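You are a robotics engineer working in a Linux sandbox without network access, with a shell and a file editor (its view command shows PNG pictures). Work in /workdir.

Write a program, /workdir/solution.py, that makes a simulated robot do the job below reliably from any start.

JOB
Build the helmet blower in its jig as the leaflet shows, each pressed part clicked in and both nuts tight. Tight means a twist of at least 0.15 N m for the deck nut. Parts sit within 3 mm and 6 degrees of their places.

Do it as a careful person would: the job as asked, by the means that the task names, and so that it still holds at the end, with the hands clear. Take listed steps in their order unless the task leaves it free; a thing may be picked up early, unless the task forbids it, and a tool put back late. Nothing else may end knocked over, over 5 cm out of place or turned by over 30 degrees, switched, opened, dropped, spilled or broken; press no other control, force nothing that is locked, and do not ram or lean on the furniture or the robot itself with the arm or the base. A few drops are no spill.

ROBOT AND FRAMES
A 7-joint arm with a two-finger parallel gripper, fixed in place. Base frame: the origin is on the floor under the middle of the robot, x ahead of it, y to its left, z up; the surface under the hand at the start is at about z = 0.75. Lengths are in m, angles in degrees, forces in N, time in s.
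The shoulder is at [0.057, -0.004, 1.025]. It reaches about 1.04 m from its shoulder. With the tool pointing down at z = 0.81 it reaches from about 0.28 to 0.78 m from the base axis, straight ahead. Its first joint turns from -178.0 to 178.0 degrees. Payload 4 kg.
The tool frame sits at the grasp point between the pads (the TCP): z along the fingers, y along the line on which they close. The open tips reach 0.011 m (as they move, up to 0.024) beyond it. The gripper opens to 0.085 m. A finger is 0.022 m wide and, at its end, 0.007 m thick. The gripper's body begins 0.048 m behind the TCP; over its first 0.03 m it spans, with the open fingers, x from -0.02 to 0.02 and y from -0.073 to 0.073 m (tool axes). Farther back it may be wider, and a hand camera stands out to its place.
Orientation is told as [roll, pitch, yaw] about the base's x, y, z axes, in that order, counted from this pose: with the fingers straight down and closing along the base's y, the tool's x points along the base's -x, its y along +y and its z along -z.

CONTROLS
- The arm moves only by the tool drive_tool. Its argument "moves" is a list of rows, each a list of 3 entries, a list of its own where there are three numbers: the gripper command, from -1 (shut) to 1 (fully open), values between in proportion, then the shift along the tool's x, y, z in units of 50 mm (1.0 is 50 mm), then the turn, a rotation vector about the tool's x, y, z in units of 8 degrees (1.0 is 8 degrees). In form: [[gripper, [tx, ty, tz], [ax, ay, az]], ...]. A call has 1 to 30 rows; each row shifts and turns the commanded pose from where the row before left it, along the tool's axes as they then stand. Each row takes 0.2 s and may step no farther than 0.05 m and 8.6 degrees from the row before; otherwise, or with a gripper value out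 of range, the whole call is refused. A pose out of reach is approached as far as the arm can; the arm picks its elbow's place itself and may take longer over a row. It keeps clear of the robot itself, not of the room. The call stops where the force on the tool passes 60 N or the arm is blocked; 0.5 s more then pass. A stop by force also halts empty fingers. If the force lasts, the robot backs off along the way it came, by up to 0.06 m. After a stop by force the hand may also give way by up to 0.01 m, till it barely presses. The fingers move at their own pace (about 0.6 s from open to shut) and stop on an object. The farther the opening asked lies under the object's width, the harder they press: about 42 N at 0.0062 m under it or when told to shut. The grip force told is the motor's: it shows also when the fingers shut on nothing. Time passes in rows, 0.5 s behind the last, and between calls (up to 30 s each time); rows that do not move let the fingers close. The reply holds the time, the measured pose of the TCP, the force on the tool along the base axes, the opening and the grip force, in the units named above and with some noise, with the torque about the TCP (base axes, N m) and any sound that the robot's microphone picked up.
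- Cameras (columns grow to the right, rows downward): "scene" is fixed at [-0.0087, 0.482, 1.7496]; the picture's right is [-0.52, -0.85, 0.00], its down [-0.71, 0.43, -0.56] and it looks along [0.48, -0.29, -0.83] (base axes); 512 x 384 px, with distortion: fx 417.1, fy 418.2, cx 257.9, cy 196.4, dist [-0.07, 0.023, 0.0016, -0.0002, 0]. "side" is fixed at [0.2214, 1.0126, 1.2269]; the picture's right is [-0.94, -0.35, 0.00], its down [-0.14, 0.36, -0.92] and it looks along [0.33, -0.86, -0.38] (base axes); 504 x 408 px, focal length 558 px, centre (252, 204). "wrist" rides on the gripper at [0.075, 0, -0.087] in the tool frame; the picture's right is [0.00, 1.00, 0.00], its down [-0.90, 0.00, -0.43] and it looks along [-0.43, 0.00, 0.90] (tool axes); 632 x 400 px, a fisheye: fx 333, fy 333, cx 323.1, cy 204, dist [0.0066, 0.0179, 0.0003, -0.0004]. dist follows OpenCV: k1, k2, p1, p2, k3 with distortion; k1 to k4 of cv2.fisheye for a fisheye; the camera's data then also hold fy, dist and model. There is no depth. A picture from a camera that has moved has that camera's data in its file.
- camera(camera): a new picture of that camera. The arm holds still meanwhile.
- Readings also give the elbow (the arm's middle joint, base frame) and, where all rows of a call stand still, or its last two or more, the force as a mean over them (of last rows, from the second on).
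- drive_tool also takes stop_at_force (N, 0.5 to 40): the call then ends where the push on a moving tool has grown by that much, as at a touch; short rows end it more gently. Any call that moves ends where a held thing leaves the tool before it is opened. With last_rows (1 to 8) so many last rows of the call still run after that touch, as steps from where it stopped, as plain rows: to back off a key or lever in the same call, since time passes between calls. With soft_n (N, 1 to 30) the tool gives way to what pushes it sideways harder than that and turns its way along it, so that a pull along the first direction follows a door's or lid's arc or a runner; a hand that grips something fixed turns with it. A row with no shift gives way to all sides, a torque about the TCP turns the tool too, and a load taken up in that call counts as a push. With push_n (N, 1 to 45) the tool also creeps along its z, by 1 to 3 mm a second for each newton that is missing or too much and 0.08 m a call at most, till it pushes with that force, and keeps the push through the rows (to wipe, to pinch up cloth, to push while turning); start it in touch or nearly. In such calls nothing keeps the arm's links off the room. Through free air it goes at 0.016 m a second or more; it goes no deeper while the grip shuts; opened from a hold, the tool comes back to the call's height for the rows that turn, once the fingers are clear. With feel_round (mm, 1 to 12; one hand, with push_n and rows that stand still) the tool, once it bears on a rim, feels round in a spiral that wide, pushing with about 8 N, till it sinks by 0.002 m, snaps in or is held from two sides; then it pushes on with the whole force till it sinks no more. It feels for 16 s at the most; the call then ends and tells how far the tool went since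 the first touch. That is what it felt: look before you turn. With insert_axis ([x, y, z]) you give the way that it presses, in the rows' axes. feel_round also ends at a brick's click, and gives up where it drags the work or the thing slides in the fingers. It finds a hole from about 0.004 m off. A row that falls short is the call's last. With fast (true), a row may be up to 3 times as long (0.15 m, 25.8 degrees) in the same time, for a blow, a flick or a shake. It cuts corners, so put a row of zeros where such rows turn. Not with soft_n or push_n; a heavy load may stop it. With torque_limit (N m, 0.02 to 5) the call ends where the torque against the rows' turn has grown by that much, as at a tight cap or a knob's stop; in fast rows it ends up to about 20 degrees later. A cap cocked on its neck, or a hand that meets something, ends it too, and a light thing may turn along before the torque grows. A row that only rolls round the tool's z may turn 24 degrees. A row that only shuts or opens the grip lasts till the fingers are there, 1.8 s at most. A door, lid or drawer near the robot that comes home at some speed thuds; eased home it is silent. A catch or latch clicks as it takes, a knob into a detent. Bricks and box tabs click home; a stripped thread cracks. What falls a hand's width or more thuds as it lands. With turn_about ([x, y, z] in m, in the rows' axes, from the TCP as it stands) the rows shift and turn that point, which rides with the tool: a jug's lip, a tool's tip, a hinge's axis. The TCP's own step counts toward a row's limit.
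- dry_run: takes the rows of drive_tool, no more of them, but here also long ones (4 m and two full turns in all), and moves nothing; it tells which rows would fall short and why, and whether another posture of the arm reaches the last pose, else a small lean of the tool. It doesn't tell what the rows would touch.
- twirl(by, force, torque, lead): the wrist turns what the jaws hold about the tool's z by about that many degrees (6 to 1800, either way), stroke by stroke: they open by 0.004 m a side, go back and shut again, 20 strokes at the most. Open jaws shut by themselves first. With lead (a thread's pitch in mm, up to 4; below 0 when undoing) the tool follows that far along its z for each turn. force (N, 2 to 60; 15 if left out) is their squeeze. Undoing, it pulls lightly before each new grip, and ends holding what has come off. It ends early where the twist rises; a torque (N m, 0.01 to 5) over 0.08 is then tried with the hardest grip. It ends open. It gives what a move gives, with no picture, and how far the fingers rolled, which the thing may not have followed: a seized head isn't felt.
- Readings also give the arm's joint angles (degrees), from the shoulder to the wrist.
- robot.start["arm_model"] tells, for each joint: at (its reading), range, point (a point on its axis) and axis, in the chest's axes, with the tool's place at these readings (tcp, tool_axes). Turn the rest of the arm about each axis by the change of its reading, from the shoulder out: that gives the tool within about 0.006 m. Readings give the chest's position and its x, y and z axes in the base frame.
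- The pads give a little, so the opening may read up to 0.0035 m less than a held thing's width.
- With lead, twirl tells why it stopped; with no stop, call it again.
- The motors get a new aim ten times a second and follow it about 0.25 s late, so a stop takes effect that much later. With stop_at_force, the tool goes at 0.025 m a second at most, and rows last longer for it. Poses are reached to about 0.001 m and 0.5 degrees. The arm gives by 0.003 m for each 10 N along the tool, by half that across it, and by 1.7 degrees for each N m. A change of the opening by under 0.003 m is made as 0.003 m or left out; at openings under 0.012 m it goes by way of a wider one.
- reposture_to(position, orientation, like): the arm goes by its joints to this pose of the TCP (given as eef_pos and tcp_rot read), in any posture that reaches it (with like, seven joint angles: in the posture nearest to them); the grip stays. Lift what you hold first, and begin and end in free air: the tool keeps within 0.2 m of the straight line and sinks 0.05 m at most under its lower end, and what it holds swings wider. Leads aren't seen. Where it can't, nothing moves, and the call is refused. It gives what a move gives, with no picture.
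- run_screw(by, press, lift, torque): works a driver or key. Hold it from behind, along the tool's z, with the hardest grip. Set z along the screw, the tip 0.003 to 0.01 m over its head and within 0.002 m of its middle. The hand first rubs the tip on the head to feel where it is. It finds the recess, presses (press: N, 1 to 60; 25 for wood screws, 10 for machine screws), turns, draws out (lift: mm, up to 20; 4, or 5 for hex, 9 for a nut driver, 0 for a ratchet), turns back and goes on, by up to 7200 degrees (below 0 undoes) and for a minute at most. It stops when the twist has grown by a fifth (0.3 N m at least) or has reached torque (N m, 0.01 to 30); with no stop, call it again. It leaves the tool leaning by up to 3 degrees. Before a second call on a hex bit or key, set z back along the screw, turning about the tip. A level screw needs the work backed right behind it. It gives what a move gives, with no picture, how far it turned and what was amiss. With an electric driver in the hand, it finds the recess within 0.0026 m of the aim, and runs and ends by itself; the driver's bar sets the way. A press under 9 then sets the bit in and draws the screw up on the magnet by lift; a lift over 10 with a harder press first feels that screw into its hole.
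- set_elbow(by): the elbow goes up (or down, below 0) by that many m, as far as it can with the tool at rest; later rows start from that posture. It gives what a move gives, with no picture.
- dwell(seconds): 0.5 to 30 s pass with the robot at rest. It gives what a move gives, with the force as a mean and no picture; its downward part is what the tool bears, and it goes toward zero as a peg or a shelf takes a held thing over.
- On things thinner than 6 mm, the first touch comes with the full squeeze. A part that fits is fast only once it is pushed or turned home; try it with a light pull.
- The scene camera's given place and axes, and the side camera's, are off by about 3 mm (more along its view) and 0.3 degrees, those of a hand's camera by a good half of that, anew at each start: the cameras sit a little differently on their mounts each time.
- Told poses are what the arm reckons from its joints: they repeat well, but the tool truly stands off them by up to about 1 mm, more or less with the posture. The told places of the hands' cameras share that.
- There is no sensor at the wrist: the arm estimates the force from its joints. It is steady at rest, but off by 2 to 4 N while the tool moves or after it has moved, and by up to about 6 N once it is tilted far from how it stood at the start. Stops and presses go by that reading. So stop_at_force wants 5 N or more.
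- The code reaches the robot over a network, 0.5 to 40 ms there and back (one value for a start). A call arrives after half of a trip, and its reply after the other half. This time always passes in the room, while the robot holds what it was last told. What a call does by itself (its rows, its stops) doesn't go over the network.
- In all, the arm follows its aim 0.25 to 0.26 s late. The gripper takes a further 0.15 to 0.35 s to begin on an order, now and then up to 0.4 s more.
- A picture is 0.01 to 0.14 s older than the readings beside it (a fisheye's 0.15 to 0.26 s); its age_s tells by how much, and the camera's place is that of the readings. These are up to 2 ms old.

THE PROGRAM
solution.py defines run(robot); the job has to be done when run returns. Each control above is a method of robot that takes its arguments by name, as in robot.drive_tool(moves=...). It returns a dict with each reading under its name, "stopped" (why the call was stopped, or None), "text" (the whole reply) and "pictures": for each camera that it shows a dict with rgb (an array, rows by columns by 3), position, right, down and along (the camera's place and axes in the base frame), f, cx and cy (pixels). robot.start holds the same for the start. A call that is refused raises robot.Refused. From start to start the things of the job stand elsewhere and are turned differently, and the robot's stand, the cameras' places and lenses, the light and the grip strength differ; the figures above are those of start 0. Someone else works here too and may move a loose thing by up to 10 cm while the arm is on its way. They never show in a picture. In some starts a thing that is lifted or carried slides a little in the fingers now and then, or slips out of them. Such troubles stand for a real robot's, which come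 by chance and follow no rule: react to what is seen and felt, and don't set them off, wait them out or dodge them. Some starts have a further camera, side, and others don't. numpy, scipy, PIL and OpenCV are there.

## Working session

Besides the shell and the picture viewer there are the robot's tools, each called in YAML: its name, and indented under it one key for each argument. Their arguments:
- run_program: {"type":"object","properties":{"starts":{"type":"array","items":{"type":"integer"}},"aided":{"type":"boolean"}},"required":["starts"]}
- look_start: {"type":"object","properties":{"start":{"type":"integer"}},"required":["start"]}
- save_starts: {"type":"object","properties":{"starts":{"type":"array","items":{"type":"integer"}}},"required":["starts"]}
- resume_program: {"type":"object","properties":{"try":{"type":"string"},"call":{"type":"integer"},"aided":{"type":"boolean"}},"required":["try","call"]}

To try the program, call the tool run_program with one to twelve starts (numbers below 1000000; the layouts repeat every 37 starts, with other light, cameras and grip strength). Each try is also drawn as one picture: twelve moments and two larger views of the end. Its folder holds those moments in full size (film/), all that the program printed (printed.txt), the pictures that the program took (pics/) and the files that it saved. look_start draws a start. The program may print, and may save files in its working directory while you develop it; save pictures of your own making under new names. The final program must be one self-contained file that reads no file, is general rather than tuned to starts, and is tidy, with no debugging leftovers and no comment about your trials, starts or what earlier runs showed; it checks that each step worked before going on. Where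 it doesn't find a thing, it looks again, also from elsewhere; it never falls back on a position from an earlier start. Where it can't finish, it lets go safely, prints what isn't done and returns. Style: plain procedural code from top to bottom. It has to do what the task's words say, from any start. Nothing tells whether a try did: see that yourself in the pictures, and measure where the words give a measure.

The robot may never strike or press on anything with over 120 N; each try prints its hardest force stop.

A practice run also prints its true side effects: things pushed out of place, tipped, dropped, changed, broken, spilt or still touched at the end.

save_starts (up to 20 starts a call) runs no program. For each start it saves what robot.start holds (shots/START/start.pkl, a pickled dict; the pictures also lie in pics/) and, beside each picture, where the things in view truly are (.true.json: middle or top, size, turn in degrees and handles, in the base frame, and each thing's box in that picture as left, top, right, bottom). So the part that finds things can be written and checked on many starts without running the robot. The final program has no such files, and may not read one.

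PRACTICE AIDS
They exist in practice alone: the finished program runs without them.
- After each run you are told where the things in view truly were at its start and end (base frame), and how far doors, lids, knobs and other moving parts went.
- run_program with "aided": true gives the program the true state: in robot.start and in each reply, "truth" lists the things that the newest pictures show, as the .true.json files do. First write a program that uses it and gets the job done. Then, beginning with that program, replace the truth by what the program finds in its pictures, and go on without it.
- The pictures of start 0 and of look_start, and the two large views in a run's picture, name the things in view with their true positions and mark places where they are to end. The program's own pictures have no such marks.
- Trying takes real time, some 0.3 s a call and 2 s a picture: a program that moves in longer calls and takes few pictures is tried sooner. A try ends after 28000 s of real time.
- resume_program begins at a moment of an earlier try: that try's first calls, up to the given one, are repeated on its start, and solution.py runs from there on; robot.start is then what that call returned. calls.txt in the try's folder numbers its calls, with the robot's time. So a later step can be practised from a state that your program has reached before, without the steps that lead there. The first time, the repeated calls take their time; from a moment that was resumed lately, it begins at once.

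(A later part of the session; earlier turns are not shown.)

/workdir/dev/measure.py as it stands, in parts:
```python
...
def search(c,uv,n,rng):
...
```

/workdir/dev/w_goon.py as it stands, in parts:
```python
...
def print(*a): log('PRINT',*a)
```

```bash
cd /workdir && cat src/48_fallen.py src/60_survey.py; cat dev/w_fmt.py; cat dev/g1.py
```

```text
# ---------------------------------------------------------------- finding a fallen part in any attitude

def modelled_edges(view):
    """For each of eight directions, where the view should show edges of the things whose places are known."""
    maps, back = np.zeros((8,) + view["image"].shape[:2], np.uint8), inv(view["T"])
    for T, model in things() + [(S.jig @ T, model) for T, model in BENCH[:2]]:
        points, tangents = visible_edges(model, apply(inv(T), view["T"][:3, 3]))
        ends = project(view, apply(back @ T, points[:, None] + tangents[:, None] * [[-0.5], [0.5]] * model["step"]))
        bins = direction_bins(ends[:, 1] - ends[:, 0])
        for k in range(8):
            cv2.polylines(maps[k], np.round(ends[(bins - k + 1) % 8 < 3]).astype(np.int32), False, 255, 3)
    return maps


def seen_as_from(view, before):
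    """An earlier picture from nearly the same place, drawn onto the view's pixels."""
    ahead = apply(view["T"], grid(0.2, 0.1) + (0, 0, 0.25))
    now, then = (project(each, apply(inv(each["T"]), ahead)) for each in (view, before))
    warp = np.linalg.lstsq(np.c_[then, np.ones(len(then))], now, rcond=None)[0].T
    return cv2.warpAffine(softened(before["rgb"]), warp, view["image"].shape[1::-1], borderMode=cv2.BORDER_REPLICATE)


def new_edges(view, before=None):
    """The direction (0 to 7) of each edge that neither a known thing nor an earlier view accounts for; -1 elsewhere."""
    clear, direction = gradients(view)
    pixels = np.dstack(np.meshgrid(np.arange(clear.shape[1]), np.arange(clear.shape[0])))
    across = np.dstack([np.cos(direction), np.sin(direction)])
    crest = (clear > 0.4) & (clear >= np.maximum(sample(clear, pixels + across), sample(clear, pixels - across)))
    old = modelled_edges(view)
    if before is not None:
        image = seen_as_from(view, before)
        old = np.maximum(old, edge_maps({"image": image}))
        change = cv2.GaussianBlur(view["image"] - image, (0, 0), 1.5)
        change = norm(change - np.median(change, (0, 1)))
        crest &= cv2.dilate(change, np.ones((5, 5))) > 4 + 3 * np.median(change)
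    bins = np.round(direction / (np.pi / 8)).astype(int) % 8
    crest &= np.take_along_axis(old, bins[None], 0)[0] < 110 * clear
    return np.where(crest & finger_mask(view), bins, -1).astype(np.int8)


def odd_spots(kind, views, number):
    """The spots over the bench at which the views show most new edges, and the kind's colour; best first."""
    reach, hue = SHAPES[kind]["reach"], KINDS[kind].hue
    spots = np.mgrid[-0.62:0.62:0.006, -0.32:0.22:0.006, 0:0.19:0.009].reshape(3, -1).T
    spots = apply(S.jig, spots[(spots[:, 2] > ground(spots)) & (spots[:, 2] < 0.075 + 2 * ground(spots))])
    total, count = np.zeros(len(spots)), np.zeros(len(spots))
    for view in views:
        size = 0.45 * reach * view["f"] / 0.28
        busy = cv2.GaussianBlur((view["new"] >= 0).astype(np.float32), (0, 0), size)
        if hue is not None:
            busy = busy * np.sqrt(cv2.GaussianBlur(hue_map(view, hue), (0, 0), size))
        near = np.flatnonzero(unit(view["T"][:3, 3] - spots)[:, 2] > 0.6)
        u, v = np.clip(project(view, apply(inv(view["T"]), spots[near])), 0, np.array(busy.shape[::-1]) - 1).astype(int).T
        seen = finger_mask(view)[v, u]
        total[near] += seen * np.sqrt(busy[v, u])
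        count[near] += seen
    score, bodies, out = total / (count + 1) * (count > 1), surroundings(), []
    while len(out) < number and score.max() > 0:
        spot = spots[score.argmax()]
        clear = gap(spot[None], bodies) > 0
        score[norm((spots - spot) * [1, 1, 0.6]) < (reach if clear else 0.004)] = 0
        out += [spot] * int(clear)
    return out


def attitudes(kind):
    """Turns of a kind, about 18 degrees apart, that cover all its looks."""
    traits = KINDS[kind]
    for tilt in range(0, 37 if kind == "deck" else 91 if traits.flips else 181, 18):
        for side in np.linspace(0, 360, max(1, round(20 * np.sin(np.radians(tilt)))), endpoint=False):
            for spin in np.arange(0, traits.spin or 1, 18):
                yield turn("z", side) @ turn("y", tilt) @ turn("z", spin)


def lenient(view, spot, slack):
    """The view with only its new edges, as broad as things at that spot that miss them by the slack."""
    width = 1.5 + view["f"] * slack / norm(view["T"][:3, 3] - spot)
    others = (((view["new"] < 0) | ((view["new"] - k + 1) % 8 > 2)).astype(np.uint8) for k in range(8))
    maps = [(255 * np.exp(-(cv2.distanceTransform(gaps, cv2.DIST_L2, 3) / width) ** 2)).astype(np.uint8) for gaps in others]
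    return {**view, "hand": [], "maps": np.array(maps)}


def match_any_attitude(kind, spot, views):
    """Searches from coarse to fine for the kind's pose near a spot: (how well it is borne out, pose)."""
    model, blockers = SHAPES[kind], blockers_near(spot)
    views, middle = views_of(spot, views, blockers), shift(*model["middle"])
    guesses = [shift(*spot) @ R @ inv(middle) for R in attitudes(kind)]
    for apart, steps, keep in ((18, 4, 12), (9, 2, 6), (4.5, 2, 6)):
        cell = model["reach"] * np.radians(apart) / 2
        ranked = best_match(model, guesses, [lenient(view, spot, 0.7 * cell) for view in views],
                            grid(steps * cell, cell, steps * cell), most=36)
        best = []
        for _, T in ranked:
            if len(best) < keep and all(norm(T[:3, :3] - other[:3, :3]).max() > np.radians(1.2 * apart) for other in best):
                best.append(T)
        guesses = [T @ middle @ twist(np.r_[0, 0, 0, np.radians(apart / 2) * v]) @ inv(middle)
                   for T in best for v in grid(1, 1, 1 if KINDS[kind].spin else 0)]
    found, strict = [], [lenient(view, spot, 0.0) for view in views]
    for T in [alike for T in best for alike in look_alikes(kind, T)]:
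        T, share = fit(model, T, views, leeway(4, 8), blockers, (4, 3, 2, 1.5))
        news = slide(model, T, strict, np.zeros((1, 3)), blockers)[0]
        depth = gap(apply(T, model["skin"]), surroundings())
        trace(kind, T, share, news, depth)  #D
        if -0.008 < depth < 0.006 and not mistaken(kind, T):
            found.append(((share + news) / 2 * min(1.0, colour_share(kind, T, views, blockers) / 0.5), T))
    return max(found, key=lambda item: item[0], default=(0.0, None))


def find_fallen(part, views, enough):
    """Looks for a part that has newly come to rest, in any attitude and on or against anything."""
    best = (0.0, None)
    for spot in odd_spots(part.kind, views, 8):
        if best[0] < 0.5:
            best = max(best, match_any_attitude(part.kind, spot, views), key=lambda item: item[0])
    log("fallen", part.name, round(best[0], 2), best[1] is not None and (brief(best[1]), against_truth(part, best[1])))  #D
    if best[0] > enough:
        part.T, part.askew = best[1], True


# ---------------------------------------------------------------- the first look round

def new_part(name, kind, T=None, fixed=False):
    part = types.SimpleNamespace(name=name, kind=kind, T=T, fixed=fixed, seated=False, parked=False, askew=False,
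                                 has_lain=False, way_known=False, missed=False, faint=False, clicked=False,
                                 last_seen=np.zeros(3), turnovers=0, strokes=0, spots=[])
    S.parts.append(part)
    return part


def named(name):
    return next(part for part in S.parts if part.name == name)


WHOLE_BENCH = [(x, 0.0) for x in np.linspace(-0.42, 0.42, 7)] + [(x, -0.13) for x in np.linspace(0.42, -0.42, 5)]
WHOLE_BENCH_AGAIN = [(x, -0.2) for x in np.linspace(-0.45, 0.45, 6)] + [(x, 0.05) for x in np.linspace(0.49, -0.49, 8)]


def survey(spots, yaws=(-90, -120, -60)):
    """Pictures from above of spots given in the jig's frame."""
    views = []
    for x, y in spots:
        target = apply(S.jig, (x, y, 0))
        options = [camera_pose(target, far, S.jig @ turn("x", lean) @ turn("z", yaw) @ DOWN)
                   for far in (0.28, 0.34) for yaw in yaws for lean in (22, 10, 35, 0, 48)]
        for goal in options:
            if strain(goal) < 1 and gap(apply(goal, hand_points(84)), surroundings()) >= 0.03:
                travel(goal)
                views.append(look())
                break
    return views


def find_base(views):
    """The jig's pose from views of it, starting from the rough one; None if the base is not seen there."""
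    model, base = SHAPES["base"], S.jig[:3, 3]
    views = sorted(views, key=lambda view: norm(view["T"][:3, 3] - base))[:2]
    guesses = [S.jig @ turn("z", a) for a in np.arange(-6, 6.1, 1.5)]
    T = best_match(model, guesses, views, grid(0.045, 0.0015))[0][1]
    T, share = fit(model, T, views, leeway((10, 10, 3), (0.1, 0.1, 3)), spans=(3, 3, 2, 2, 1.5))
    return shift(0, 0, base[2] - T[2, 3]) @ T if share > 0.3 else None


def circle_round(height, far):
    """Pictures from all round of the spot that high over the jig's middle."""
    target, views = apply(S.jig, (0, 0, height)), []
    outward = np.cross(-UP, np.r_[unit(target[:2] - S.shoulder[:2]), 0])
    for wrist, lean in ((-125, 0), (-60, 0), (0, 24), (0, -12), (60, 0), (125, 0)):
        for more in (0, 8, 16):
            goal = camera_pose(target, far, tool_at(target, wrist, np.radians(lean + more) * outward))
            if np.isfinite(strain(goal)):
                travel(goal, settle=3)
                views.append(look())
                break
    return views


def remember_the_deck():
    """Replaces the earlier pictures of the jig, now that the deck is on."""
    set_opening(WIDEST)
    S.earlier = [view for view in S.earlier if norm(view["tool"][:2, 3] - S.jig[:2, 3]) > 0.12]
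    S.earlier += [bare(view) for view in circle_round(DECK_TOP * MM, 0.33)]


def revisit(earlier, berth):
    """New pictures from where these were taken, with the edges that are new in them."""
    views = []
    for before in sorted(earlier, key=lambda view: view["time"]):
        travel(before["tool"], berth=berth)
        views.append(look())
        views[-1]["new"] = new_edges(views[-1], before)
        log("revisit", before["time"])  #D
    return views


def search_for(part):
    """Looks for a part whose place is not known: round where it was last seen, then over the whole bench.
    The hand keeps so far from everything that the part could stand on top of it."""
    set_opening(WIDEST)
    berth, views = SHAPES[part.kind]["skin"][:, 2].max(), []
    earlier = [view for view in S.earlier if gap(apply(view["tool"], hand_points(84)), things(), berth) >= berth]
    earlier.sort(key=lambda view: norm(apply(view["T"], (0, 0, 0.25))[:2] - part.last_seen[:2]))
    for some, enough in ((earlier[:6], 0.4), (earlier[6:], 0.3)):
        views += revisit(some, berth)
        find_parts(views, 0.52)
        if part.T is None:
            find_fallen(part, views, enough)
        if part.T is not None:
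            return
    views.clear()
    find_parts(survey(WHOLE_BENCH_AGAIN, (-60, -120, -90)))
    if part.T is None:
        raise Stuck("the " + part.name + " can not be found")
# dev formatting helpers
def brief(T):
    J=inv(S.jig)@T; return f"({J[0,3]*1e3:.1f},{J[1,3]*1e3:.1f},{J[2,3]*1e3:.1f} yaw{heading(J[:2,0] if abs(J[2,2])>.7 else J[:2,2]):.1f} tilt{angle_between(J[:3,2],UP):.1f})"
def small(T):
    v=untwist(T)*np.r_[[1e3]*3,[57.3]*3]; return '['+' '.join(f'{a:.1f}' for a in v)+']'
def describe(p):
    if p is None: return None
    a,b=lean_and_wrist(p.T@p.G),lean_and_wrist(p.P@p.G); tip=apply(p.G,(0,0,fingertip(p.width)))
    return f"{getattr(p,'leads_to','')} c{p.cost:.1f} w{p.width*1e3:.0f} tipz{tip[2]*1e3:.1f} m{p.margin*1e3:.0f}/{p.end_margin*1e3:.0f} lean{norm(a[0])*57.3:.0f}/{norm(b[0])*57.3:.0f} wrist{a[1]:.0f}/{b[1]:.0f}"+('' if getattr(p,'leads_to','')=='seat' else ' to'+brief(p.P))
TRUE_NAMES={'deck':'blower deck','duct':'air duct','prop':'liner prop','filter':'air filter','heater':'heater ring','guard':'nozzle guard','fan':'fan','timer':'timer','cutout':'thermal cutout','wheel':'timer wheel','motor':'fan motor','nut':'deck nut'}
def against_truth(part,T):
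    tr=getattr(S.robot,'truth',None)
    if not tr: return ''
    c=apply(T,SHAPES[part.kind]['middle']); l=[t for t in (tr['things'] if isinstance(tr,dict) else tr) if t['name']==TRUE_NAMES[part.kind]]
    if not l: return 'T?'
    t=min(l,key=lambda t:norm(c-t['centre'])); e=(c-t['centre'])*1e3
    return f"T({e[0]:.1f},{e[1]:.1f},{e[2]:.1f} z{t.get('foot_top_z')} tilt{t.get('tilt')} yaw{t.get('yaw')})"
def debug(kind,g,f): log('find',kind,*[f"{a:.2f}/{b:.2f}"+(brief(T) if b>0.33 else '') for (a,_),(b,T) in zip(g,f)])
def heard(): return [l for l in S.reply['text'].split('\n') if l.startswith('heard')]
def checkpoint(part):
    pickle.dump({k:v for k,v in vars(S).items() if k not in('robot','reply','earlier')},open(f'state{S.robot.n}.pkl','wb')); log('CHECKPOINT',part.name,'peakMB',__import__('resource').getrusage(0).ru_maxrss//1024)
def trace(*a): pass
import glob,re,sys
kind=sys.argv[1]
for f in sorted(glob.glob('runs/0[12][2-9]_start*/log.txt')):
    cur=None; out=[]
    for l in open(f):
        if '] plan ' in l: cur=l.split('] plan ')[1].split()[0]
        if cur==kind:
            m=re.search(r'\] (entered|leaned|felt|pressed 0|poked \d+) (-?[\d.]+)',l)
            if m:
                F=re.findall(r'\[(-?[\d.]+), (-?[\d.]+), (-?[\d.]+)\]',l); t=re.search(r'z\[([\d.]+), ([\d.]+)\] tilt(\d+)',l)
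                out.append(f"{m[1][:2]}{m[2]}"+(f"@{F[0][2]}" if F and m[1][:2] in('pr',) else '')+(f"({float(t[1])*1e3%100:.0f}-{float(t[2])*1e3%100:.0f}t{t[3]})" if t else '')+('*' if re.search(r"(True|1) (T\(|\['heard)",l) else '')+('POP' if 'pop' in l else ''))
    if out: print(f[5:17].split('/')[0],' '.join(out[:8]))
```

```bash
cd /workdir && cat > dev/g3.py <<'E'
import glob,re,collections
res=collections.defaultdict(list)
for f in sorted(glob.glob('runs/0[12][0-9]_start*/log.txt')):
    cur=None; last=None
    def flush():
        global last
        if last: res[last[0]].append(last[1:])
        last=None
    for l in open(f):
        if '] plan ' in l or 'CHECKPOINT' in l or 'poked' in l or 'TROUBLE' in l or '] host' in l or '] shut' in l: flush()
        if '] plan ' in l:
            cur=l.split('] plan ')[1].split(' seat')[0].split(' bench')[0]
            cur=[k for k in ('motor','fan','filter','timer wheel','timer','cutout','deck','nut','heater','duct','guard','prop') if k in cur][:1]; cur=cur[0] if cur else None
        m=re.search(r'\] (entered|leaned|felt|pressed 0) (-?[\d.]+)',l)
        if m and cur:
            ck=re.search(r"\] (-?\d) T|\] (-?\d)$",l.strip()); c=int(ck[1] or ck[2]) if ck else 0
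            last=(cur,float(m[2]),c,f[5:17].split('/')[0])
    flush()
for k,v in res.items():
    u=sorted([(h,r) for h,c,r in v if c<1])
    print(k,len(v),'unclicked',len(u),'max:',u[-7:], 'median',u[len(u)//2][0] if u else None)
E
python3 dev/g3.py
```

```text
motor 70 unclicked 67 max: [(1.3, '011_start50'), (1.3, '011_start67'), (1.3, '012_start60'), (1.3, '012_start61'), (1.3, '015_start113'), (1.4, '015_start117'), (5.0, '016_start144')] median 1.0
fan 68 unclicked 67 max: [(1.0, '011_start47'), (1.2, '011_start46'), (1.2, '013_start71'), (1.4, '011_start40'), (1.4, '015_start120'), (3.7, '012_start44'), (4.2, '014_start85')] median 0.3
filter 146 unclicked 146 max: [(9.6, '011_start46'), (9.8, '011_start46'), (9.8, '011_start46'), (9.8, '011_start67'), (9.9, '011_start67'), (9.9, '011_start67'), (10.2, '013_start77')] median -0.1
timer 68 unclicked 58 max: [(6.2, '011_start40'), (6.2, '011_start49'), (6.4, '011_start38'), (6.4, '011_start45'), (6.5, '011_start42'), (6.5, '011_start67'), (8.4, '011_start45')] median -0.0
cutout 75 unclicked 67 max: [(1.3, '011_start38'), (1.3, '016_start145'), (1.4, '011_start49'), (2.3, '016_start144'), (2.8, '022_start195'), (6.3, '011_start67'), (6.5, '011_start41')] median 0.2
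deck 90 unclicked 90 max: [(1.1, '013_start82'), (1.1, '014_start85'), (1.2, '011_start42'), (1.2, '011_start43'), (1.7, '016_start142'), (4.2, '022_start199'), (7.4, '012_start44')] median -0.0
nut 133 unclicked 133 max: [(6.8, '014_start105'), (6.9, '012_start51'), (6.9, '014_start105'), (7.1, '014_start105'), (7.2, '014_start105'), (7.2, '015_start117'), (7.4, '014_start105')] median 5.6
timer wheel 47 unclicked 40 max: [(0.8, '012_start64'), (0.8, '016_start141'), (0.8, '022_start195'), (1.0, '012_start60'), (1.0, '016_start137'), (1.2, '016_start145'), (1.2, '022_start214')] median 0.3
heater 69 unclicked 69 max: [(0.8, '013_start80'), (1.1, '012_start65'), (1.2, '015_start114'), (1.5, '014_start105'), (1.9, '021_start152'), (4.1, '022_start199'), (6.7, '013_start79')] median 0.0
duct 74 unclicked 74 max: [(1.6, '015_start116'), (2.1, '012_start44'), (2.5, '016_start141'), (14.5, '016_start126'), (14.6, '018_start177'), (15.7, '016_start126'), (16.5, '016_start126')] median 1.0
guard 78 unclicked 78 max: [(1.8, '012_start62'), (1.8, '018_start158'), (2.4, '018_start163'), (2.8, '012_start61'), (4.2, '022_start195'), (5.2, '022_start195'), (7.5, '022_start196')] median 0.9
prop 193 unclicked 175 max: [(1.5, '015_start123'), (1.8, '012_start61'), (2.6, '012_start57'), (6.2, '012_start51'), (6.4, '022_start199'), (6.5, '012_start51'), (7.2, '016_start142')] median 0.7
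```

```bash
cd /workdir && sed -n 1,200p src/40_vision.py
```

```text
# ---------------------------------------------------------------- pictures

def project(view, points):
    """Pixels of points given in the camera's frame."""
    x, y, z = points[..., 0], points[..., 1], points[..., 2]
    k = view["dist"]
    if view["model"] == "fisheye":
        r = np.hypot(x, y) + 1e-12
        t = np.arctan2(r, z)
        t2 = t * t
        s = t * (1 + t2 * (k[0] + t2 * (k[1] + t2 * (k[2] + t2 * k[3])))) / r
        a, b = x * s, y * s
    else:
        a, b = np.clip(x / np.maximum(z, 1e-3), -1.2, 1.2), np.clip(y / np.maximum(z, 1e-3), -1.2, 1.2)
        r2 = a * a + b * b
        s = 1 + r2 * (k[0] + r2 * (k[1] + r2 * k[4]))
        a, b = a * s + 2 * k[2] * a * b + k[3] * (r2 + 2 * a * a), b * s + k[2] * (r2 + 2 * b * b) + 2 * k[3] * a * b
    return np.stack([view["f"] * a + view["cx"], view["fy"] * b + view["cy"]], -1)


def softened(rgb):
    return cv2.GaussianBlur(16 * np.sqrt(np.asarray(rgb, np.float32)), (0, 0), 0.6)


def make_view(picture):
    view = {"fy": picture["f"], "dist": np.zeros(5), "model": "radial", **picture}
    axes = Rotation.from_matrix(np.array([picture["right"], picture["down"], picture["along"]], float).T)
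    view["told"] = view["T"] = pose(picture["position"], axes.as_matrix())
    view["image"] = softened(picture["rgb"])
    view["grain"] = float(np.percentile(norm(np.diff(view["image"][::4], axis=1)), 40))
    view["hand"] = []
    return view


def bare(view):
    """A view without what was worked out from it, for keeping."""
    return {key: value for key, value in view.items() if key not in ("image", "maps", "hsv", "free", "new")}


def look():
    """A picture from the wrist camera, with the camera's place corrected and the fingers' places noted."""
    view = make_view(S.robot.camera(camera="wrist")["pictures"]["wrist"])
    view["T"], view["tool"], view["time"] = view["told"] @ S.mount, S.tool, S.reply["t"]
    view["hand"] = [(S.tool @ T, prisms) for T, prisms in fingers(S.width)]
    return view


def sample(image, pixels):
    pixels = pixels.astype(np.float32)
    return cv2.remap(image, pixels[..., 0], pixels[..., 1], cv2.INTER_LINEAR, borderMode=cv2.BORDER_REPLICATE)


def in_sight(view, points, blockers):
    """Which points (base frame) lie in the picture with no finger or other thing in the way."""
    eye = view["T"][:3, 3]
    pixels = project(view, apply(inv(view["T"]), points))
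    ok = np.all((pixels > 6) & (pixels < np.array(view["image"].shape[1::-1]) - 7), axis=1)
    nearer = points + 3 * MM * unit(eye - points)
    for T, prisms in view["hand"] + blockers:
        i = np.nonzero(ok)[0]
        back = inv(T)
        ok[i] = ~hidden(prisms, apply(back, nearer[i]), apply(back, eye), 1.0 * MM)
    return ok


def blockers_near(point, skip=()):
    return [(T, model["solids"]) for T, model in things(skip) + [(S.jig, FILTER_STANDS)]
            if norm(apply(T, model["middle"]) - point) < model["reach"] + 0.15]


def things(skip=()):
    """Pose and model of all that stands on the bench, as far as it is known."""
    known = [part for part in S.parts if part.T is not None and part is not S.held and part.name not in skip]
    return [(part.T, SHAPES[part.kind]) for part in known]


# ---------------------------------------------------------------- fitting models to edges

def edges_in_view(model, T, view, blockers):
    points, tangents = visible_edges(model, apply(inv(T), view["T"][:3, 3]))
    ok = in_sight(view, apply(T, points), blockers)
    return points[ok], tangents[ok]


def share_in_sight(model, T, view, blockers):
    """How much of the edges that a model turns to the camera the view can show."""
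    points = visible_edges(model, apply(inv(T), view["T"][:3, 3]))[0]
    return in_sight(view, apply(T, points), blockers).mean()


def nearest_edges(view, pixels, normals, span):
    """How far along its normal each pixel lies from an edge in the picture, and how clear that edge is."""
    s = np.arange(-span - 3, span + 3.01, 0.5)
    line = pixels[:, None] + s[None, :, None] * normals[:, None]
    side = np.c_[-normals[:, 1], normals[:, 0]][:, None]
    profile = sum(sample(view["image"], line + o * side) for o in (-1.5, 0, 1.5)) / 3
    slope = norm(profile[:, 2:] - profile[:, :-2])
    mid = slope[:, 5:-5]
    sharp = np.maximum(mid - np.minimum(slope[:, :-10], slope[:, 10:]) - view["grain"], 0)
    merit = ((mid >= slope[:, 4:-6]) & (mid > slope[:, 6:-4])) * sharp / (sharp + 3) * np.exp(-(s[6:-6] / span) ** 2)
    i, k = np.arange(len(pixels)), merit.argmax(1)
    a, b, c = slope[i, k + 4], slope[i, k + 5], slope[i, k + 6]
    offset = s[k + 6] + np.clip(0.25 * (a - c) / np.minimum(a - 2 * b + c, -1e-6), -0.5, 0.5)
    return offset, (merit[i, k] > 0) * sharp[i, k] / (sharp[i, k] + 1.5)


def pixel_slopes(view, points, tangents):
    """For edge points in the base frame: their pixels, how these move with the points, and the edges' ways there."""
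    pixels = project(view, apply(inv(view["T"]), points[:, None] + 1e-5 * np.eye(4, 3, -1)))
    slopes = (pixels[:, 1:] - pixels[:, :1]) / 1e-5
    return pixels[:, 0], slopes, unit(np.einsum("ni,nij->nj", tangents, slopes))


def edge_equations(view, points, tangents, span):
    """For edge points in the base frame: their misses in pixels, their weights, and the misses' gradients."""
    pixels, slopes, along = pixel_slopes(view, points, tangents)
    normals = np.c_[-along[:, 1], along[:, 0]]
    return (*nearest_edges(view, pixels, normals, span), np.einsum("nij,nj->ni", slopes, normals))


def robust_step(A, miss, weight, prior, offset, span):
    x = np.zeros(A.shape[1])
    for _ in range(4):
        w = weight / (1 + ((miss - A @ x) / (0.3 * span)) ** 2)
        x = np.linalg.solve((A.T * w) @ A + np.diag(prior ** -2.0), (A.T * w) @ miss - offset * prior ** -2.0)
    return x


def leeway(shifts_mm, turns_degrees):
    return np.r_[np.broadcast_to(shifts_mm, 3) * MM, np.radians(np.broadcast_to(turns_degrees, 3))]


def borne_out(support, slopes):
    """The share of edges that have support, in the level direction where it is least and in all, averaged."""
    facing = (unit(slopes[:, :2]) @ [np.cos(np.arange(8) * np.pi / 8), np.sin(np.arange(8) * np.pi / 8)]) ** 4
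    return (support.mean() + (support @ facing / (facing.sum(0) + 0.5)).min()) / 2


def fit(model, guess, views, prior, blockers=(), spans=(6, 4, 3, 2, 1.5, 1.5), axes=np.eye(3)):
    """Draws a model from a guessed pose onto the edges in the views; prior is its leeway along and about the axes.
    Returns the pose and the share of the model's edges that the pictures bear out."""
    frame = pose(apply(guess, model["middle"]), axes)
    x, T, share = np.zeros(6), guess, 0.0
    for span in spans:
        rows = []
        for view in views:
            points, tangents = edges_in_view(model, T, view, list(blockers))
            if len(points) > 8:
                points = apply(T, points)
                miss, weight, slope = edge_equations(view, points, tangents @ T[:3, :3].T, span)
                arm = points - apply(T, model["middle"])
                rows.append(np.c_[slope @ axes, np.cross(arm, slope) @ axes, miss, weight])
        if not rows:
            return guess, 0.0
        rows = np.vstack(rows)
        step = robust_step(rows[:, :6], rows[:, 6], rows[:, 7] * min(1.0, 150 / len(rows)), prior, x, span)
        share = borne_out(rows[:, 7] * np.exp(-(rows[:, 6] - rows[:, :6] @ step) ** 2), rows[:, :3] @ axes.T)
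        x += step
        T = frame @ twist(x) @ inv(frame) @ guess
    return T, share


def calibrate_camera(views, guess):
    """Finds the jig and the wrist camera's seat on its mount together, from several views of the base."""
    model, prior = SHAPES["base"], np.r_[leeway((20, 20, 0.3), (0.1, 0.1, 5)), leeway(2, 0.2)]
    x, T = np.zeros(12), guess
    for span in (6, 5, 4, 3, 2, 1.5, 1.5):
        rows = []
        for view in views:
            view["T"] = view["told"] @ twist(x[6:])
            points, tangents = edges_in_view(model, T, view, [])
            points = apply(T, points)
            miss, weight, slope = edge_equations(view, points, tangents @ T[:3, :3].T, span)
            own, eye = view["T"][:3, :3], view["T"][:3, 3]
            rows.append(np.c_[slope, np.cross(points - T[:3, 3], slope),
                              -slope @ own, -np.cross(points - eye, slope) @ own, miss, weight])
        rows = np.vstack(rows)
        x += robust_step(rows[:, :12], rows[:, 12], rows[:, 13] * 500 / len(rows), prior, x, span)
        T = pose(guess[:3, 3] + x[:3], twist(x[:6])[:3, :3] @ guess[:3, :3])
    S.mount = twist(x[6:])
    for view in views:
        view["T"] = view["told"] @ S.mount
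    return T


# ---------------------------------------------------------------- finding the jig

def guess_jig(view):
    """Where a view shows the long pale mat on the dark bench with the dark base at its middle: (score, pose)."""
    cell = 0.006
    u, v = np.meshgrid(np.arange(-1.1, 1.1, cell), np.arange(0.2, 0.85, cell))
    grey = cv2.GaussianBlur(np.log(view["image"].mean(2) + 10), (0, 0), 0.7)

    def line(rise, length, du, dv):
        mean = cv2.blur(rise, (int(length[0] / cell) | 1, int(length[1] / cell) | 1))
        return np.roll(mean, (-round(dv / cell), -round(du / cell)), (0, 1))

    best = (-np.inf, None)
```

```bash
cd /workdir && grep -n -A14 "plan deck seat" runs/022_start199/log.txt | cut -c1-200 | head -40; grep -n -A12 "plan heater ring seat" runs/022_start199/log.txt | cut -c1-200 | head -30; echo; grep -n -B5 -A6 -E "pressed 0 (6.2|6.5)" runs/012_start51/log.txt | cut -c1-200 | tail -30
```

```text
105:[219 397s 638r] plan deck seat c1.4 w50 tipz46.0 m5/5 lean0/0 wrist-16/6
106-[221 403s 644r] hover 0.75 [0.3 -0.0 -0.0 -0.0 0.0 0.1] T(-0.1,0.9,1.0 z[0.756, 0.815] tilt0 yaw-90.0)
107-[224 407s 650r] grip 48.4 of 50.0 21.2 [0.1 -0.4 -0.4 0.1 0.1 0.1]
108-[229 414s 664r] host 0.47 [0.2 -0.0 -0.0 -0.0 0.0 0.1] 0.12
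109-[230 415s 665r] lined [0.0 -0.7 0.0 -0.1 -0.2 0.1] T(0.6,0.4,4.4 z[0.79, 0.85] tilt0 yaw-90.0)
110-[231 419s 672r] entered 4.3 of 14.0 [-0.1 0.2 -4.3 -0.0 -0.1 0.1] [0.7, 0.0, 1.0] 0 T(0.7,-0.4,5.1 z[0.774, 0.833] tilt0 yaw-90.0)
111-[232 420s 677r] pressed 0 4.2 [0.0 0.2 -4.2 -0.0 -0.1 0.1] [-1.1, -0.1, 9.2] 0 T(-0.2,-0.4,5.0 z[0.774, 0.833] tilt0 yaw-90.0)
112-[238 431s 693r] touched -0.6 [0.2, -1.5, 2.0]
113-[239 432s 696r] poked 6 -0.7 [0.3 -0.3 0.7 0.1 0.1 0.1] [-1.5, -1.8, 9.5] False 0 [] T(-0.1,-0.3,0.8 z[0.774, 0.833] tilt0 yaw-90.0)
114-[256 469s 738r] CHECKPOINT right nut peakMB 241
115-[261 478s 750r] measure 0.50(-281.4,-93.9,-5.8 yaw-0.0 tilt1.3) 0.58(-281.9,-94.2,-6.0 yaw-0.0 tilt0.0) 0.22(-280.9,-92.6,-2.9 yaw-1.0 tilt17.2)
116-[261 478s 750r] inspect right nut 0.58 (-281.9,-94.2,-6.0 yaw-0.0 tilt0.0) moved [-0.4 -0.3 0.8 -1.4 1.0 -0.0] T(0.1,1.7,0.5 z[0.75, 0.762] tilt0 yaw162.0)
117-[261 478s 756r] plan right nut seat c3.5 w22 tipz6.5 m5/5 lean11/11 wrist-44/58
118-[263 487s 764r] hover 0.52 [0.4 0.6 -0.0 0.0 0.0 -0.0] T(0.7,1.3,0.5 z[0.75, 0.762] tilt0 yaw162.0)
119-[266 491s 767r] grip 20.4 of 22.0 20.9 [-0.7 -0.1 0.3 0.2 0.2 0.1]
202:[526 983s 1653r] plan heater ring seat c1.5 w42 tipz19.0 m5/5 lean0/0 wrist-26/6
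203-[528 990s 1661r] hover 0.65 [-0.3 -0.3 0.0 -0.0 0.0 0.0] T(-0.2,1.2,0.1 z[0.756, 0.786] tilt0 yaw-90.0)
204-[531 993s 1665r] grip 40.0 of 41.5 21.5 [-0.1 -0.1 0.1 0.2 -0.1 0.2]
205-[536 1000s 1675r] host 0.7 [-1.3 -0.8 0.0 -0.0 0.0 -0.4] 0.63
206-[537 1001s 1677r] lined [-0.3 0.3 0.0 0.2 -0.1 -0.3] T(-1.2,-0.1,4.7 z[0.835, 0.865] tilt0 yaw-30.0)
207-[538 1002s 1680r] entered 19.2 of 15.0 [-0.0 0.3 -19.2 0.1 0.1 -0.3] [1.5, -0.4, 0.5] 0 T(-0.8,-0.0,4.5 z[0.833, 0.863] tilt0 yaw-30.0)
208-[540 1005s 1686r] leaned 19.1 [1.7, -0.2, 0.6] 0
209-[541 1009s 1696r] felt 4.1 [-0.2 -0.2 -4.1 -0.0 -0.1 0.2] ['chest axes: [[1.0, 0.0, 0.0], [0.0, 1.0, 0.0], [0.0, 0.0, 1.0]]', 'stopped in row 2: it sank and bears again, or is held from two sides;
210-[542 1010s 1700r] pressed 0 4.1 [-0.2 -0.2 -4.1 -0.0 -0.1 0.2] [-1.7, -1.4, 7.9] 0 T(-1.2,-0.7,4.4 z[0.818, 0.848] tilt0 yaw-30.0)
211-[548 1021s 1713r] touched -0.3 [1.6, -1.5, 1.1]
212-[549 1022s 1717r] poked 6 -0.4 [0.2 -0.0 0.4 0.0 0.0 -0.2] [-0.6, -2.0, 8.2] False 0 [] T(-1.1,-0.7,0.3 z[0.818, 0.848] tilt0 yaw-30.0)
213-[550 1023s 1719r] CHECKPOINT duct peakMB 241
214-[555 1032s 1729r] measure 0.52(320.1,39.6,0.6 yaw0.0 tilt0.1) 0.60(320.1,39.3,0.0 yaw0.0 tilt0.0)

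391-[1079 1839s 3773r] host 0.75 [0.2 0.3 -0.0 0.0 0.0 0.2]
392-[1080 1840s 3774r] lined [-0.7 -0.3 -0.0 0.2 -0.0 0.2] T(1.8,0.1,0.0 z[0.833, 0.918] tilt0 yaw-135.0)
393-[1081 1842s 3778r] entered 10.0 of 9.0 [0.3 -0.6 -10.0 0.2 -0.0 0.2] [-0.6, 1.6, -0.5] False T(2.8,-0.6,-0.7 z[0.828, 0.913] tilt1 yaw-135.0)
394-[1082 1844s 3781r] leaned 10.0 [-2.1, 0.9, 9.0] False
395-[1084 1862s 3824r] felt 6.6 [1.7 -1.5 -6.6 0.2 -0.0 -0.8] ['chest position: [-0.0002, 0.0001, 1.0247]', 'chest axes: [[1.0, 0.0, 0.0002], [0.0, 1.0, 0.0], [-0.0002, 0.0, 1.0]]'] False T(3.2,0.3,-4
396:[1085 1863s 3828r] pressed 0 6.2 [3.0 -1.9 -6.2 0.2 0.5 0.1] [-0.8, 1.4, 16.8] False T(3.9,0.7,-3.5 z[0.827, 0.913] tilt3 yaw-132.0)
397-[1089 1868s 3839r] miss [-1.1 -1.1 -0.4 -0.0 0.1 1.0] [-0.4, -0.4, -0.1]
398-[1093 1876s 3846r] poked 28 -22.6 [0.4 0.5 22.6 0.2 0.0 0.0] [-1.2, 0.2, 1.0] False False [] T(-92.3,2.1,-0.7 z[0.818, 0.903] tilt0 yaw-134.0)
399-[1097 1885s 3855r] poked 40 -31.4 [0.3 -0.1 31.4 -0.1 -0.2 0.0] [0.2, 1.0, 1.2] False False [] T(-92.3,2.1,-0.7 z[0.818, 0.903] tilt0 yaw-134.0)
400-[1098 1887s 3857r] PRINT Trying again: the prop 3 does not sit right
401-[1098 1887s 3857r] TROUBLE the prop 3 does not sit right None
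402-[1105 1897s 3872r] measure 0.12(74.6,-42.3,62.3 yaw-45.0 tilt0.7) 0.12(74.9,-43.1,62.0 yaw-45.0 tilt0.0)
--
426-[1158 1995s 4004r] host 0.74 [0.4 0.6 -0.0 -0.0 0.0 0.3]
427-[1159 1996s 4005r] lined [-0.2 0.4 -0.0 0.2 0.1 0.0] T(1.9,-1.8,-0.3 z[0.835, 0.921] tilt2 yaw-42.0)
428-[1160 1998s 4009r] entered 10.1 of 9.0 [-0.1 0.4 -10.1 0.2 0.1 0.0] [-1.2, 1.9, 2.7] False T(2.0,-1.8,-0.6 z[0.828, 0.913] tilt2 yaw-42.0)
429-[1161 2000s 4011r] leaned 10.0 [-1.7, 2.3, 10.3] False
430-[1163 2018s 4075r] felt 6.6 [-1.0 -1.9 -6.6 -0.1 0.1 -0.3] ['chest position: [-0.0002, 0.0, 1.0247]', 'chest axes: [[1.0, 0.0, 0.0001], [0.0, 1.0, 0.0001], [-0.0001, -0.0001, 1.0]]'] False T(1.1,0
431:[1164 2019s 4079r] pressed 0 6.5 [0.5 -3.1 -6.5 -0.0 0.3 0.2] [-2.5, -0.1, 17.8] False T(2.8,0.5,-3.2 z[0.827, 0.913] tilt3 yaw-36.0)
432-[1168 2025s 4092r] miss [-0.6 -1.6 -0.4 0.4 -0.3 0.5] [-0.5, 1.2, 1.2]
433-[1172 2033s 4101r] poked 28 -23.4 [0.1 0.3 23.4 -0.1 -0.0 0.2] [-0.3, 1.0, 1.2] False False [] T(-95.1,3.2,-0.7 z[0.818, 0.903] tilt0 yaw-134.0)
434-[1176 2042s 4112r] poked 40 -31.1 [0.5 0.6 31.1 -0.1 -0.0 0.2] [-1.3, 0.1, 1.2] False False [] T(-95.1,3.2,-0.7 z[0.818, 0.903] tilt0 yaw-134.0)
435-[1177 2043s 4114r] PRINT Trying again: the prop 3 does not sit right
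436-[1177 2043s 4114r] TROUBLE the prop 3 does not sit right None
437-[1184 2054s 4130r] measure 0.14(73.1,-56.1,60.6 yaw-29.9 tilt1.0) 0.16(73.2,-57.0,62.0 yaw-29.9 tilt0.0)
```

```bash
cd /workdir && python3 dev/g1.py prop | tail -32 | cut -c1-230; sed -n 629p runs/022_start199/calls_full.txt | cut -c1-700
```

```text
015_start114 en1.1(19-4t0) pr0.7@10.9(19-4t1) po-0.4(18-3t0)* en9.6(28-13t0) le5.4 pr1.1@6.7(19-4t1) pr0.8@11.4(18-4t2) po-0.4(18-3t0)*
015_start115 en8.8(27-12t0) le4.6 pr1.1@11.9(19-4t1) pr0.9@15.9(19-4t1) po-0.4(18-3t0)* en1.1(19-5t1) pr-0.3@15.0(18-3t2)* en1.2(19-4t0)
015_start116 en1.4(19-5t1) pr1.1@13.3(19-4t2) po-0.6(18-3t0)* en1.5(19-4t1) pr1.2@15.4(19-4t1) po-0.6(18-3t0)* en1.1(19-4t0) pr0.1@14.4(18-3t1)*
015_start117 en1.0(19-4t1) pr0.8@11.4(19-4t1) po-0.7(18-3t0)* en1.0(19-4t1) pr0.9@13.4(19-4t1) po-0.6(18-3t0)* en0.9(19-4t0) pr0.7@13.6(19-4t1)
015_start119 en9.0(27-13t1) le9.3 fe-1.0(19-4t1) pr-1.1@13.0(19-4t2) po-0.4(18-3t0)* en1.1(19-5t1) pr0.8@12.9(19-4t2) po-0.6(18-3t0)*
015_start120 en1.3(19-4t0) pr0.9@14.3(19-4t1) po-0.2(18-3t0)* en9.7(27-12t0) le5.1 pr1.4@9.2(19-4t1) pr1.2@13.0(19-4t1) po-0.4(18-3t0)*
015_start121 en9.2 le5.3 pr1.0@6.2 pr0.5@10.4 po-0.9* en9.2 le4.3 pr0.7@7.2
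015_start122 en10.3(28-13t1) le10.4 fe0.3(19-5t2) pr-0.6@14.0(18-4t3) po-0.8(18-3t0)* en9.6(27-12t1) le4.9 pr1.6@10.6(19-4t0)
015_start123 en10.1(28-13t1) le6.1 pr1.7@9.0(19-4t1) pr1.5@13.2(19-4t1) po-0.4(18-3t0)* en1.7(19-4t1) pr1.4@13.5(19-4t0) po-0.5(18-3t0)*
016_start124 en8.4(26-12t0) le4.4 pr1.0@6.8(19-4t1) pr0.7@11.7(19-4t1) po-0.6(18-3t0)* en1.0(19-4t1) pr0.6@12.1(19-4t1) po-0.7(18-3t0)*
016_start126 en1.6(19-4t0) pr1.0@14.4(19-4t1) po-0.6(18-3t0)* en8.8(27-12t1) le4.7 pr1.2@10.6(19-4t0) pr1.0@16.7(19-4t1) po-0.6(18-3t0)*
016_start130 en1.2(19-4t0) pr0.8@9.7(19-4t1) po-0.6(18-3t0)* en1.1(19-4t0) pr0.9@9.6(19-4t1) po-0.5(18-3t0)* en1.2(19-4t1) pr0.9@11.7(19-4t1)
016_start133 en1.1(19-4t0) pr1.0@13.5(19-4t1) po-0.5(18-3t0)* en0.4(19-4t0) pr0.1@12.8(19-4t0) po-0.7(18-3t0)* en1.5(19-5t1) pr-0.1@13.4(18-3t2)*
016_start137 en1.0(19-4t1) pr0.6@12.1(19-4t2) po-0.8(18-3t0)* en1.2(19-4t1) pr0.9@11.4(19-4t1) po-0.6(18-3t0)* en9.3(28-13t0) le5.0
016_start140 en1.6(19-4t1) pr1.2@10.7(19-4t1) po-0.5(18-3t0)* en1.6(19-5t1) pr1.2@14.4(19-4t1) po-0.4(18-3t0)* en1.6(19-5t1) pr1.0@14.0(19-4t1)
016_start141 en1.0(19-4t1) pr0.9@13.7(19-4t1) po-0.6(18-3t0)* en1.2(19-4t0) pr1.3@15.1(19-4t1) po-0.4(18-3t0)* en1.2(19-5t1) pr0.9@16.1(19-4t1)
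016_start142 en10.6(28-13t1) le10.6 fe7.2(28-13t2) pr7.2@17.1(28-13t2) po-23.8(19-5t30) po-29.3(19-5t30) en1.0(19-5t1) pr0.6@14.5(19-4t2)
016_start143 en0.8(19-4t1) pr0.5@12.9(19-4t1) po-0.5(18-3t0)* en0.7(19-4t0) pr0.2@13.1(19-4t2) po-0.5(18-3t0)* en0.7(19-4t0) pr-0.6@14.3(18-3t1)*
016_start144 en1.3(19-4t1) pr0.6@11.3(18-4t2) po-1.0(18-3t0)* en10.0(28-13t1) le10.0 fe-0.6(19-5t1) pr-1.4@9.0(18-4t3) po-1.0(18-3t0)*
016_start145 en1.2(19-4t0) pr0.7@11.7(19-4t1) po-0.6(18-3t0)* en1.0(19-4t0) pr0.9@11.3(19-4t1) po-0.6(18-3t0)* en9.1(27-12t1) le9.2
016_start146 en9.6(28-13t0) le5.5 pr0.8@9.8(19-4t1) pr0.4@15.4(18-4t2) po-0.6(18-3t0)* en9.9(28-13t1) le9.9 fe0.3(19-5t2)
022_start184 en1.0(19-4t1) pr0.8@14.1(19-4t0) po-1.0(18-3t0) en1.4(19-4t0) pr0.9@12.7(19-4t1) po-1.1(18-3t0) en1.5(19-4t0) pr0.2@13.6(18-3t1)*
022_start192 en1.5(19-4t0) pr0.9@11.7(19-4t1) po-0.9(18-3t0) en9.1(27-12t1) le4.9 pr1.2@6.1(19-4t1) pr1.0@11.3(19-4t1) po-0.9(18-3t0)
022_start195 en1.1(19-4t0) pr0.7@12.2(19-4t1) po-0.7(18-3t0) en1.0(19-4t0) pr1.0@13.5(19-4t1) po-0.3(18-3t0) en8.8(27-12t0) le8.7
022_start196 en1.4(19-4t0) pr0.9@12.7(19-4t1) po-0.8(18-3t0) en1.3(19-4t1) pr0.8@11.6(19-4t2) en1.6(19-4t0) pr0.0@14.5(18-3t1)* en1.4(18-3t0)
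022_start199 en9.8(28-13t0) le9.9 fe6.3(28-13t1) pr6.4@16.0(28-13t2) po-27.1(53-76t89) po-32.1(53-76t89)
022_start200 en9.5(27-13t1) le5.7 pr1.3@4.8(19-4t1) pr0.8@10.6(19-4t2) po-0.4(18-3t0) en1.0(19-4t0) pr1.0@11.2(19-4t2) po-0.8(18-3t0)
022_start201 en0.9(19-4t0) pr-0.4@15.0(18-3t2)* en0.8(19-4t1) pr0.3@14.2(19-4t2) po0.3(18-3t0) en-0.3(19-4t0) pr-1.7@16.3(18-3t1)* en0.7(18-3t0)
022_start203 en1.4(19-4t1) pr1.1@14.3(19-4t1) po-0.3(18-3t0) en10.0(28-13t0) le10.0 fe0.8(19-5t2) pr-0.6@15.8(18-3t2)* en8.7(27-12t1)
022_start205 en8.8(27-12t1) le4.5 pr0.8@11.3(19-4t2) pr0.5@15.3(18-4t3) po-0.7(18-3t0) en0.8(19-4t0) pr-0.5@13.5(18-3t2)* en1.1(19-4t1)
022_start206 en8.2(26-12t1) le4.1 pr0.8@9.5(19-4t1) pr0.7@13.2(19-4t1) po-0.6(18-3t0) en9.8(28-13t1) le5.8 pr1.2@7.4(19-4t1)
022_start214 en1.2(19-4t0) pr1.0@12.1(19-4t1) po-1.5(18-3t0) en1.1(19-4t0) pr0.9@12.3(19-4t1) po-1.5(18-3t0) en1.6(19-4t0) pr1.2@14.2(19-4t1)
629 drive_tool {'moves': 2, 'push_n': 8, 'feel_round': 2.5, 'insert_axis': [-0.001745328365898309, 0.0034906460986589448, 0.9999923845803576]} 1173.6 [0.5683, -0.0002, 0.9157] [-0.2, 0.8, 179.4] [2.3, -0.1, 8.3] [-0.06, 0.28, 0.0] 0.0172 18.4 [0.5, 33.0, 1.2, 86.0, -1.0, 60.3, 0.5] | mean force: [0.88, -1.42, 7.55] ; the tool went since the first touch: [-0.0001, -0.0025, -0.0034]
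```

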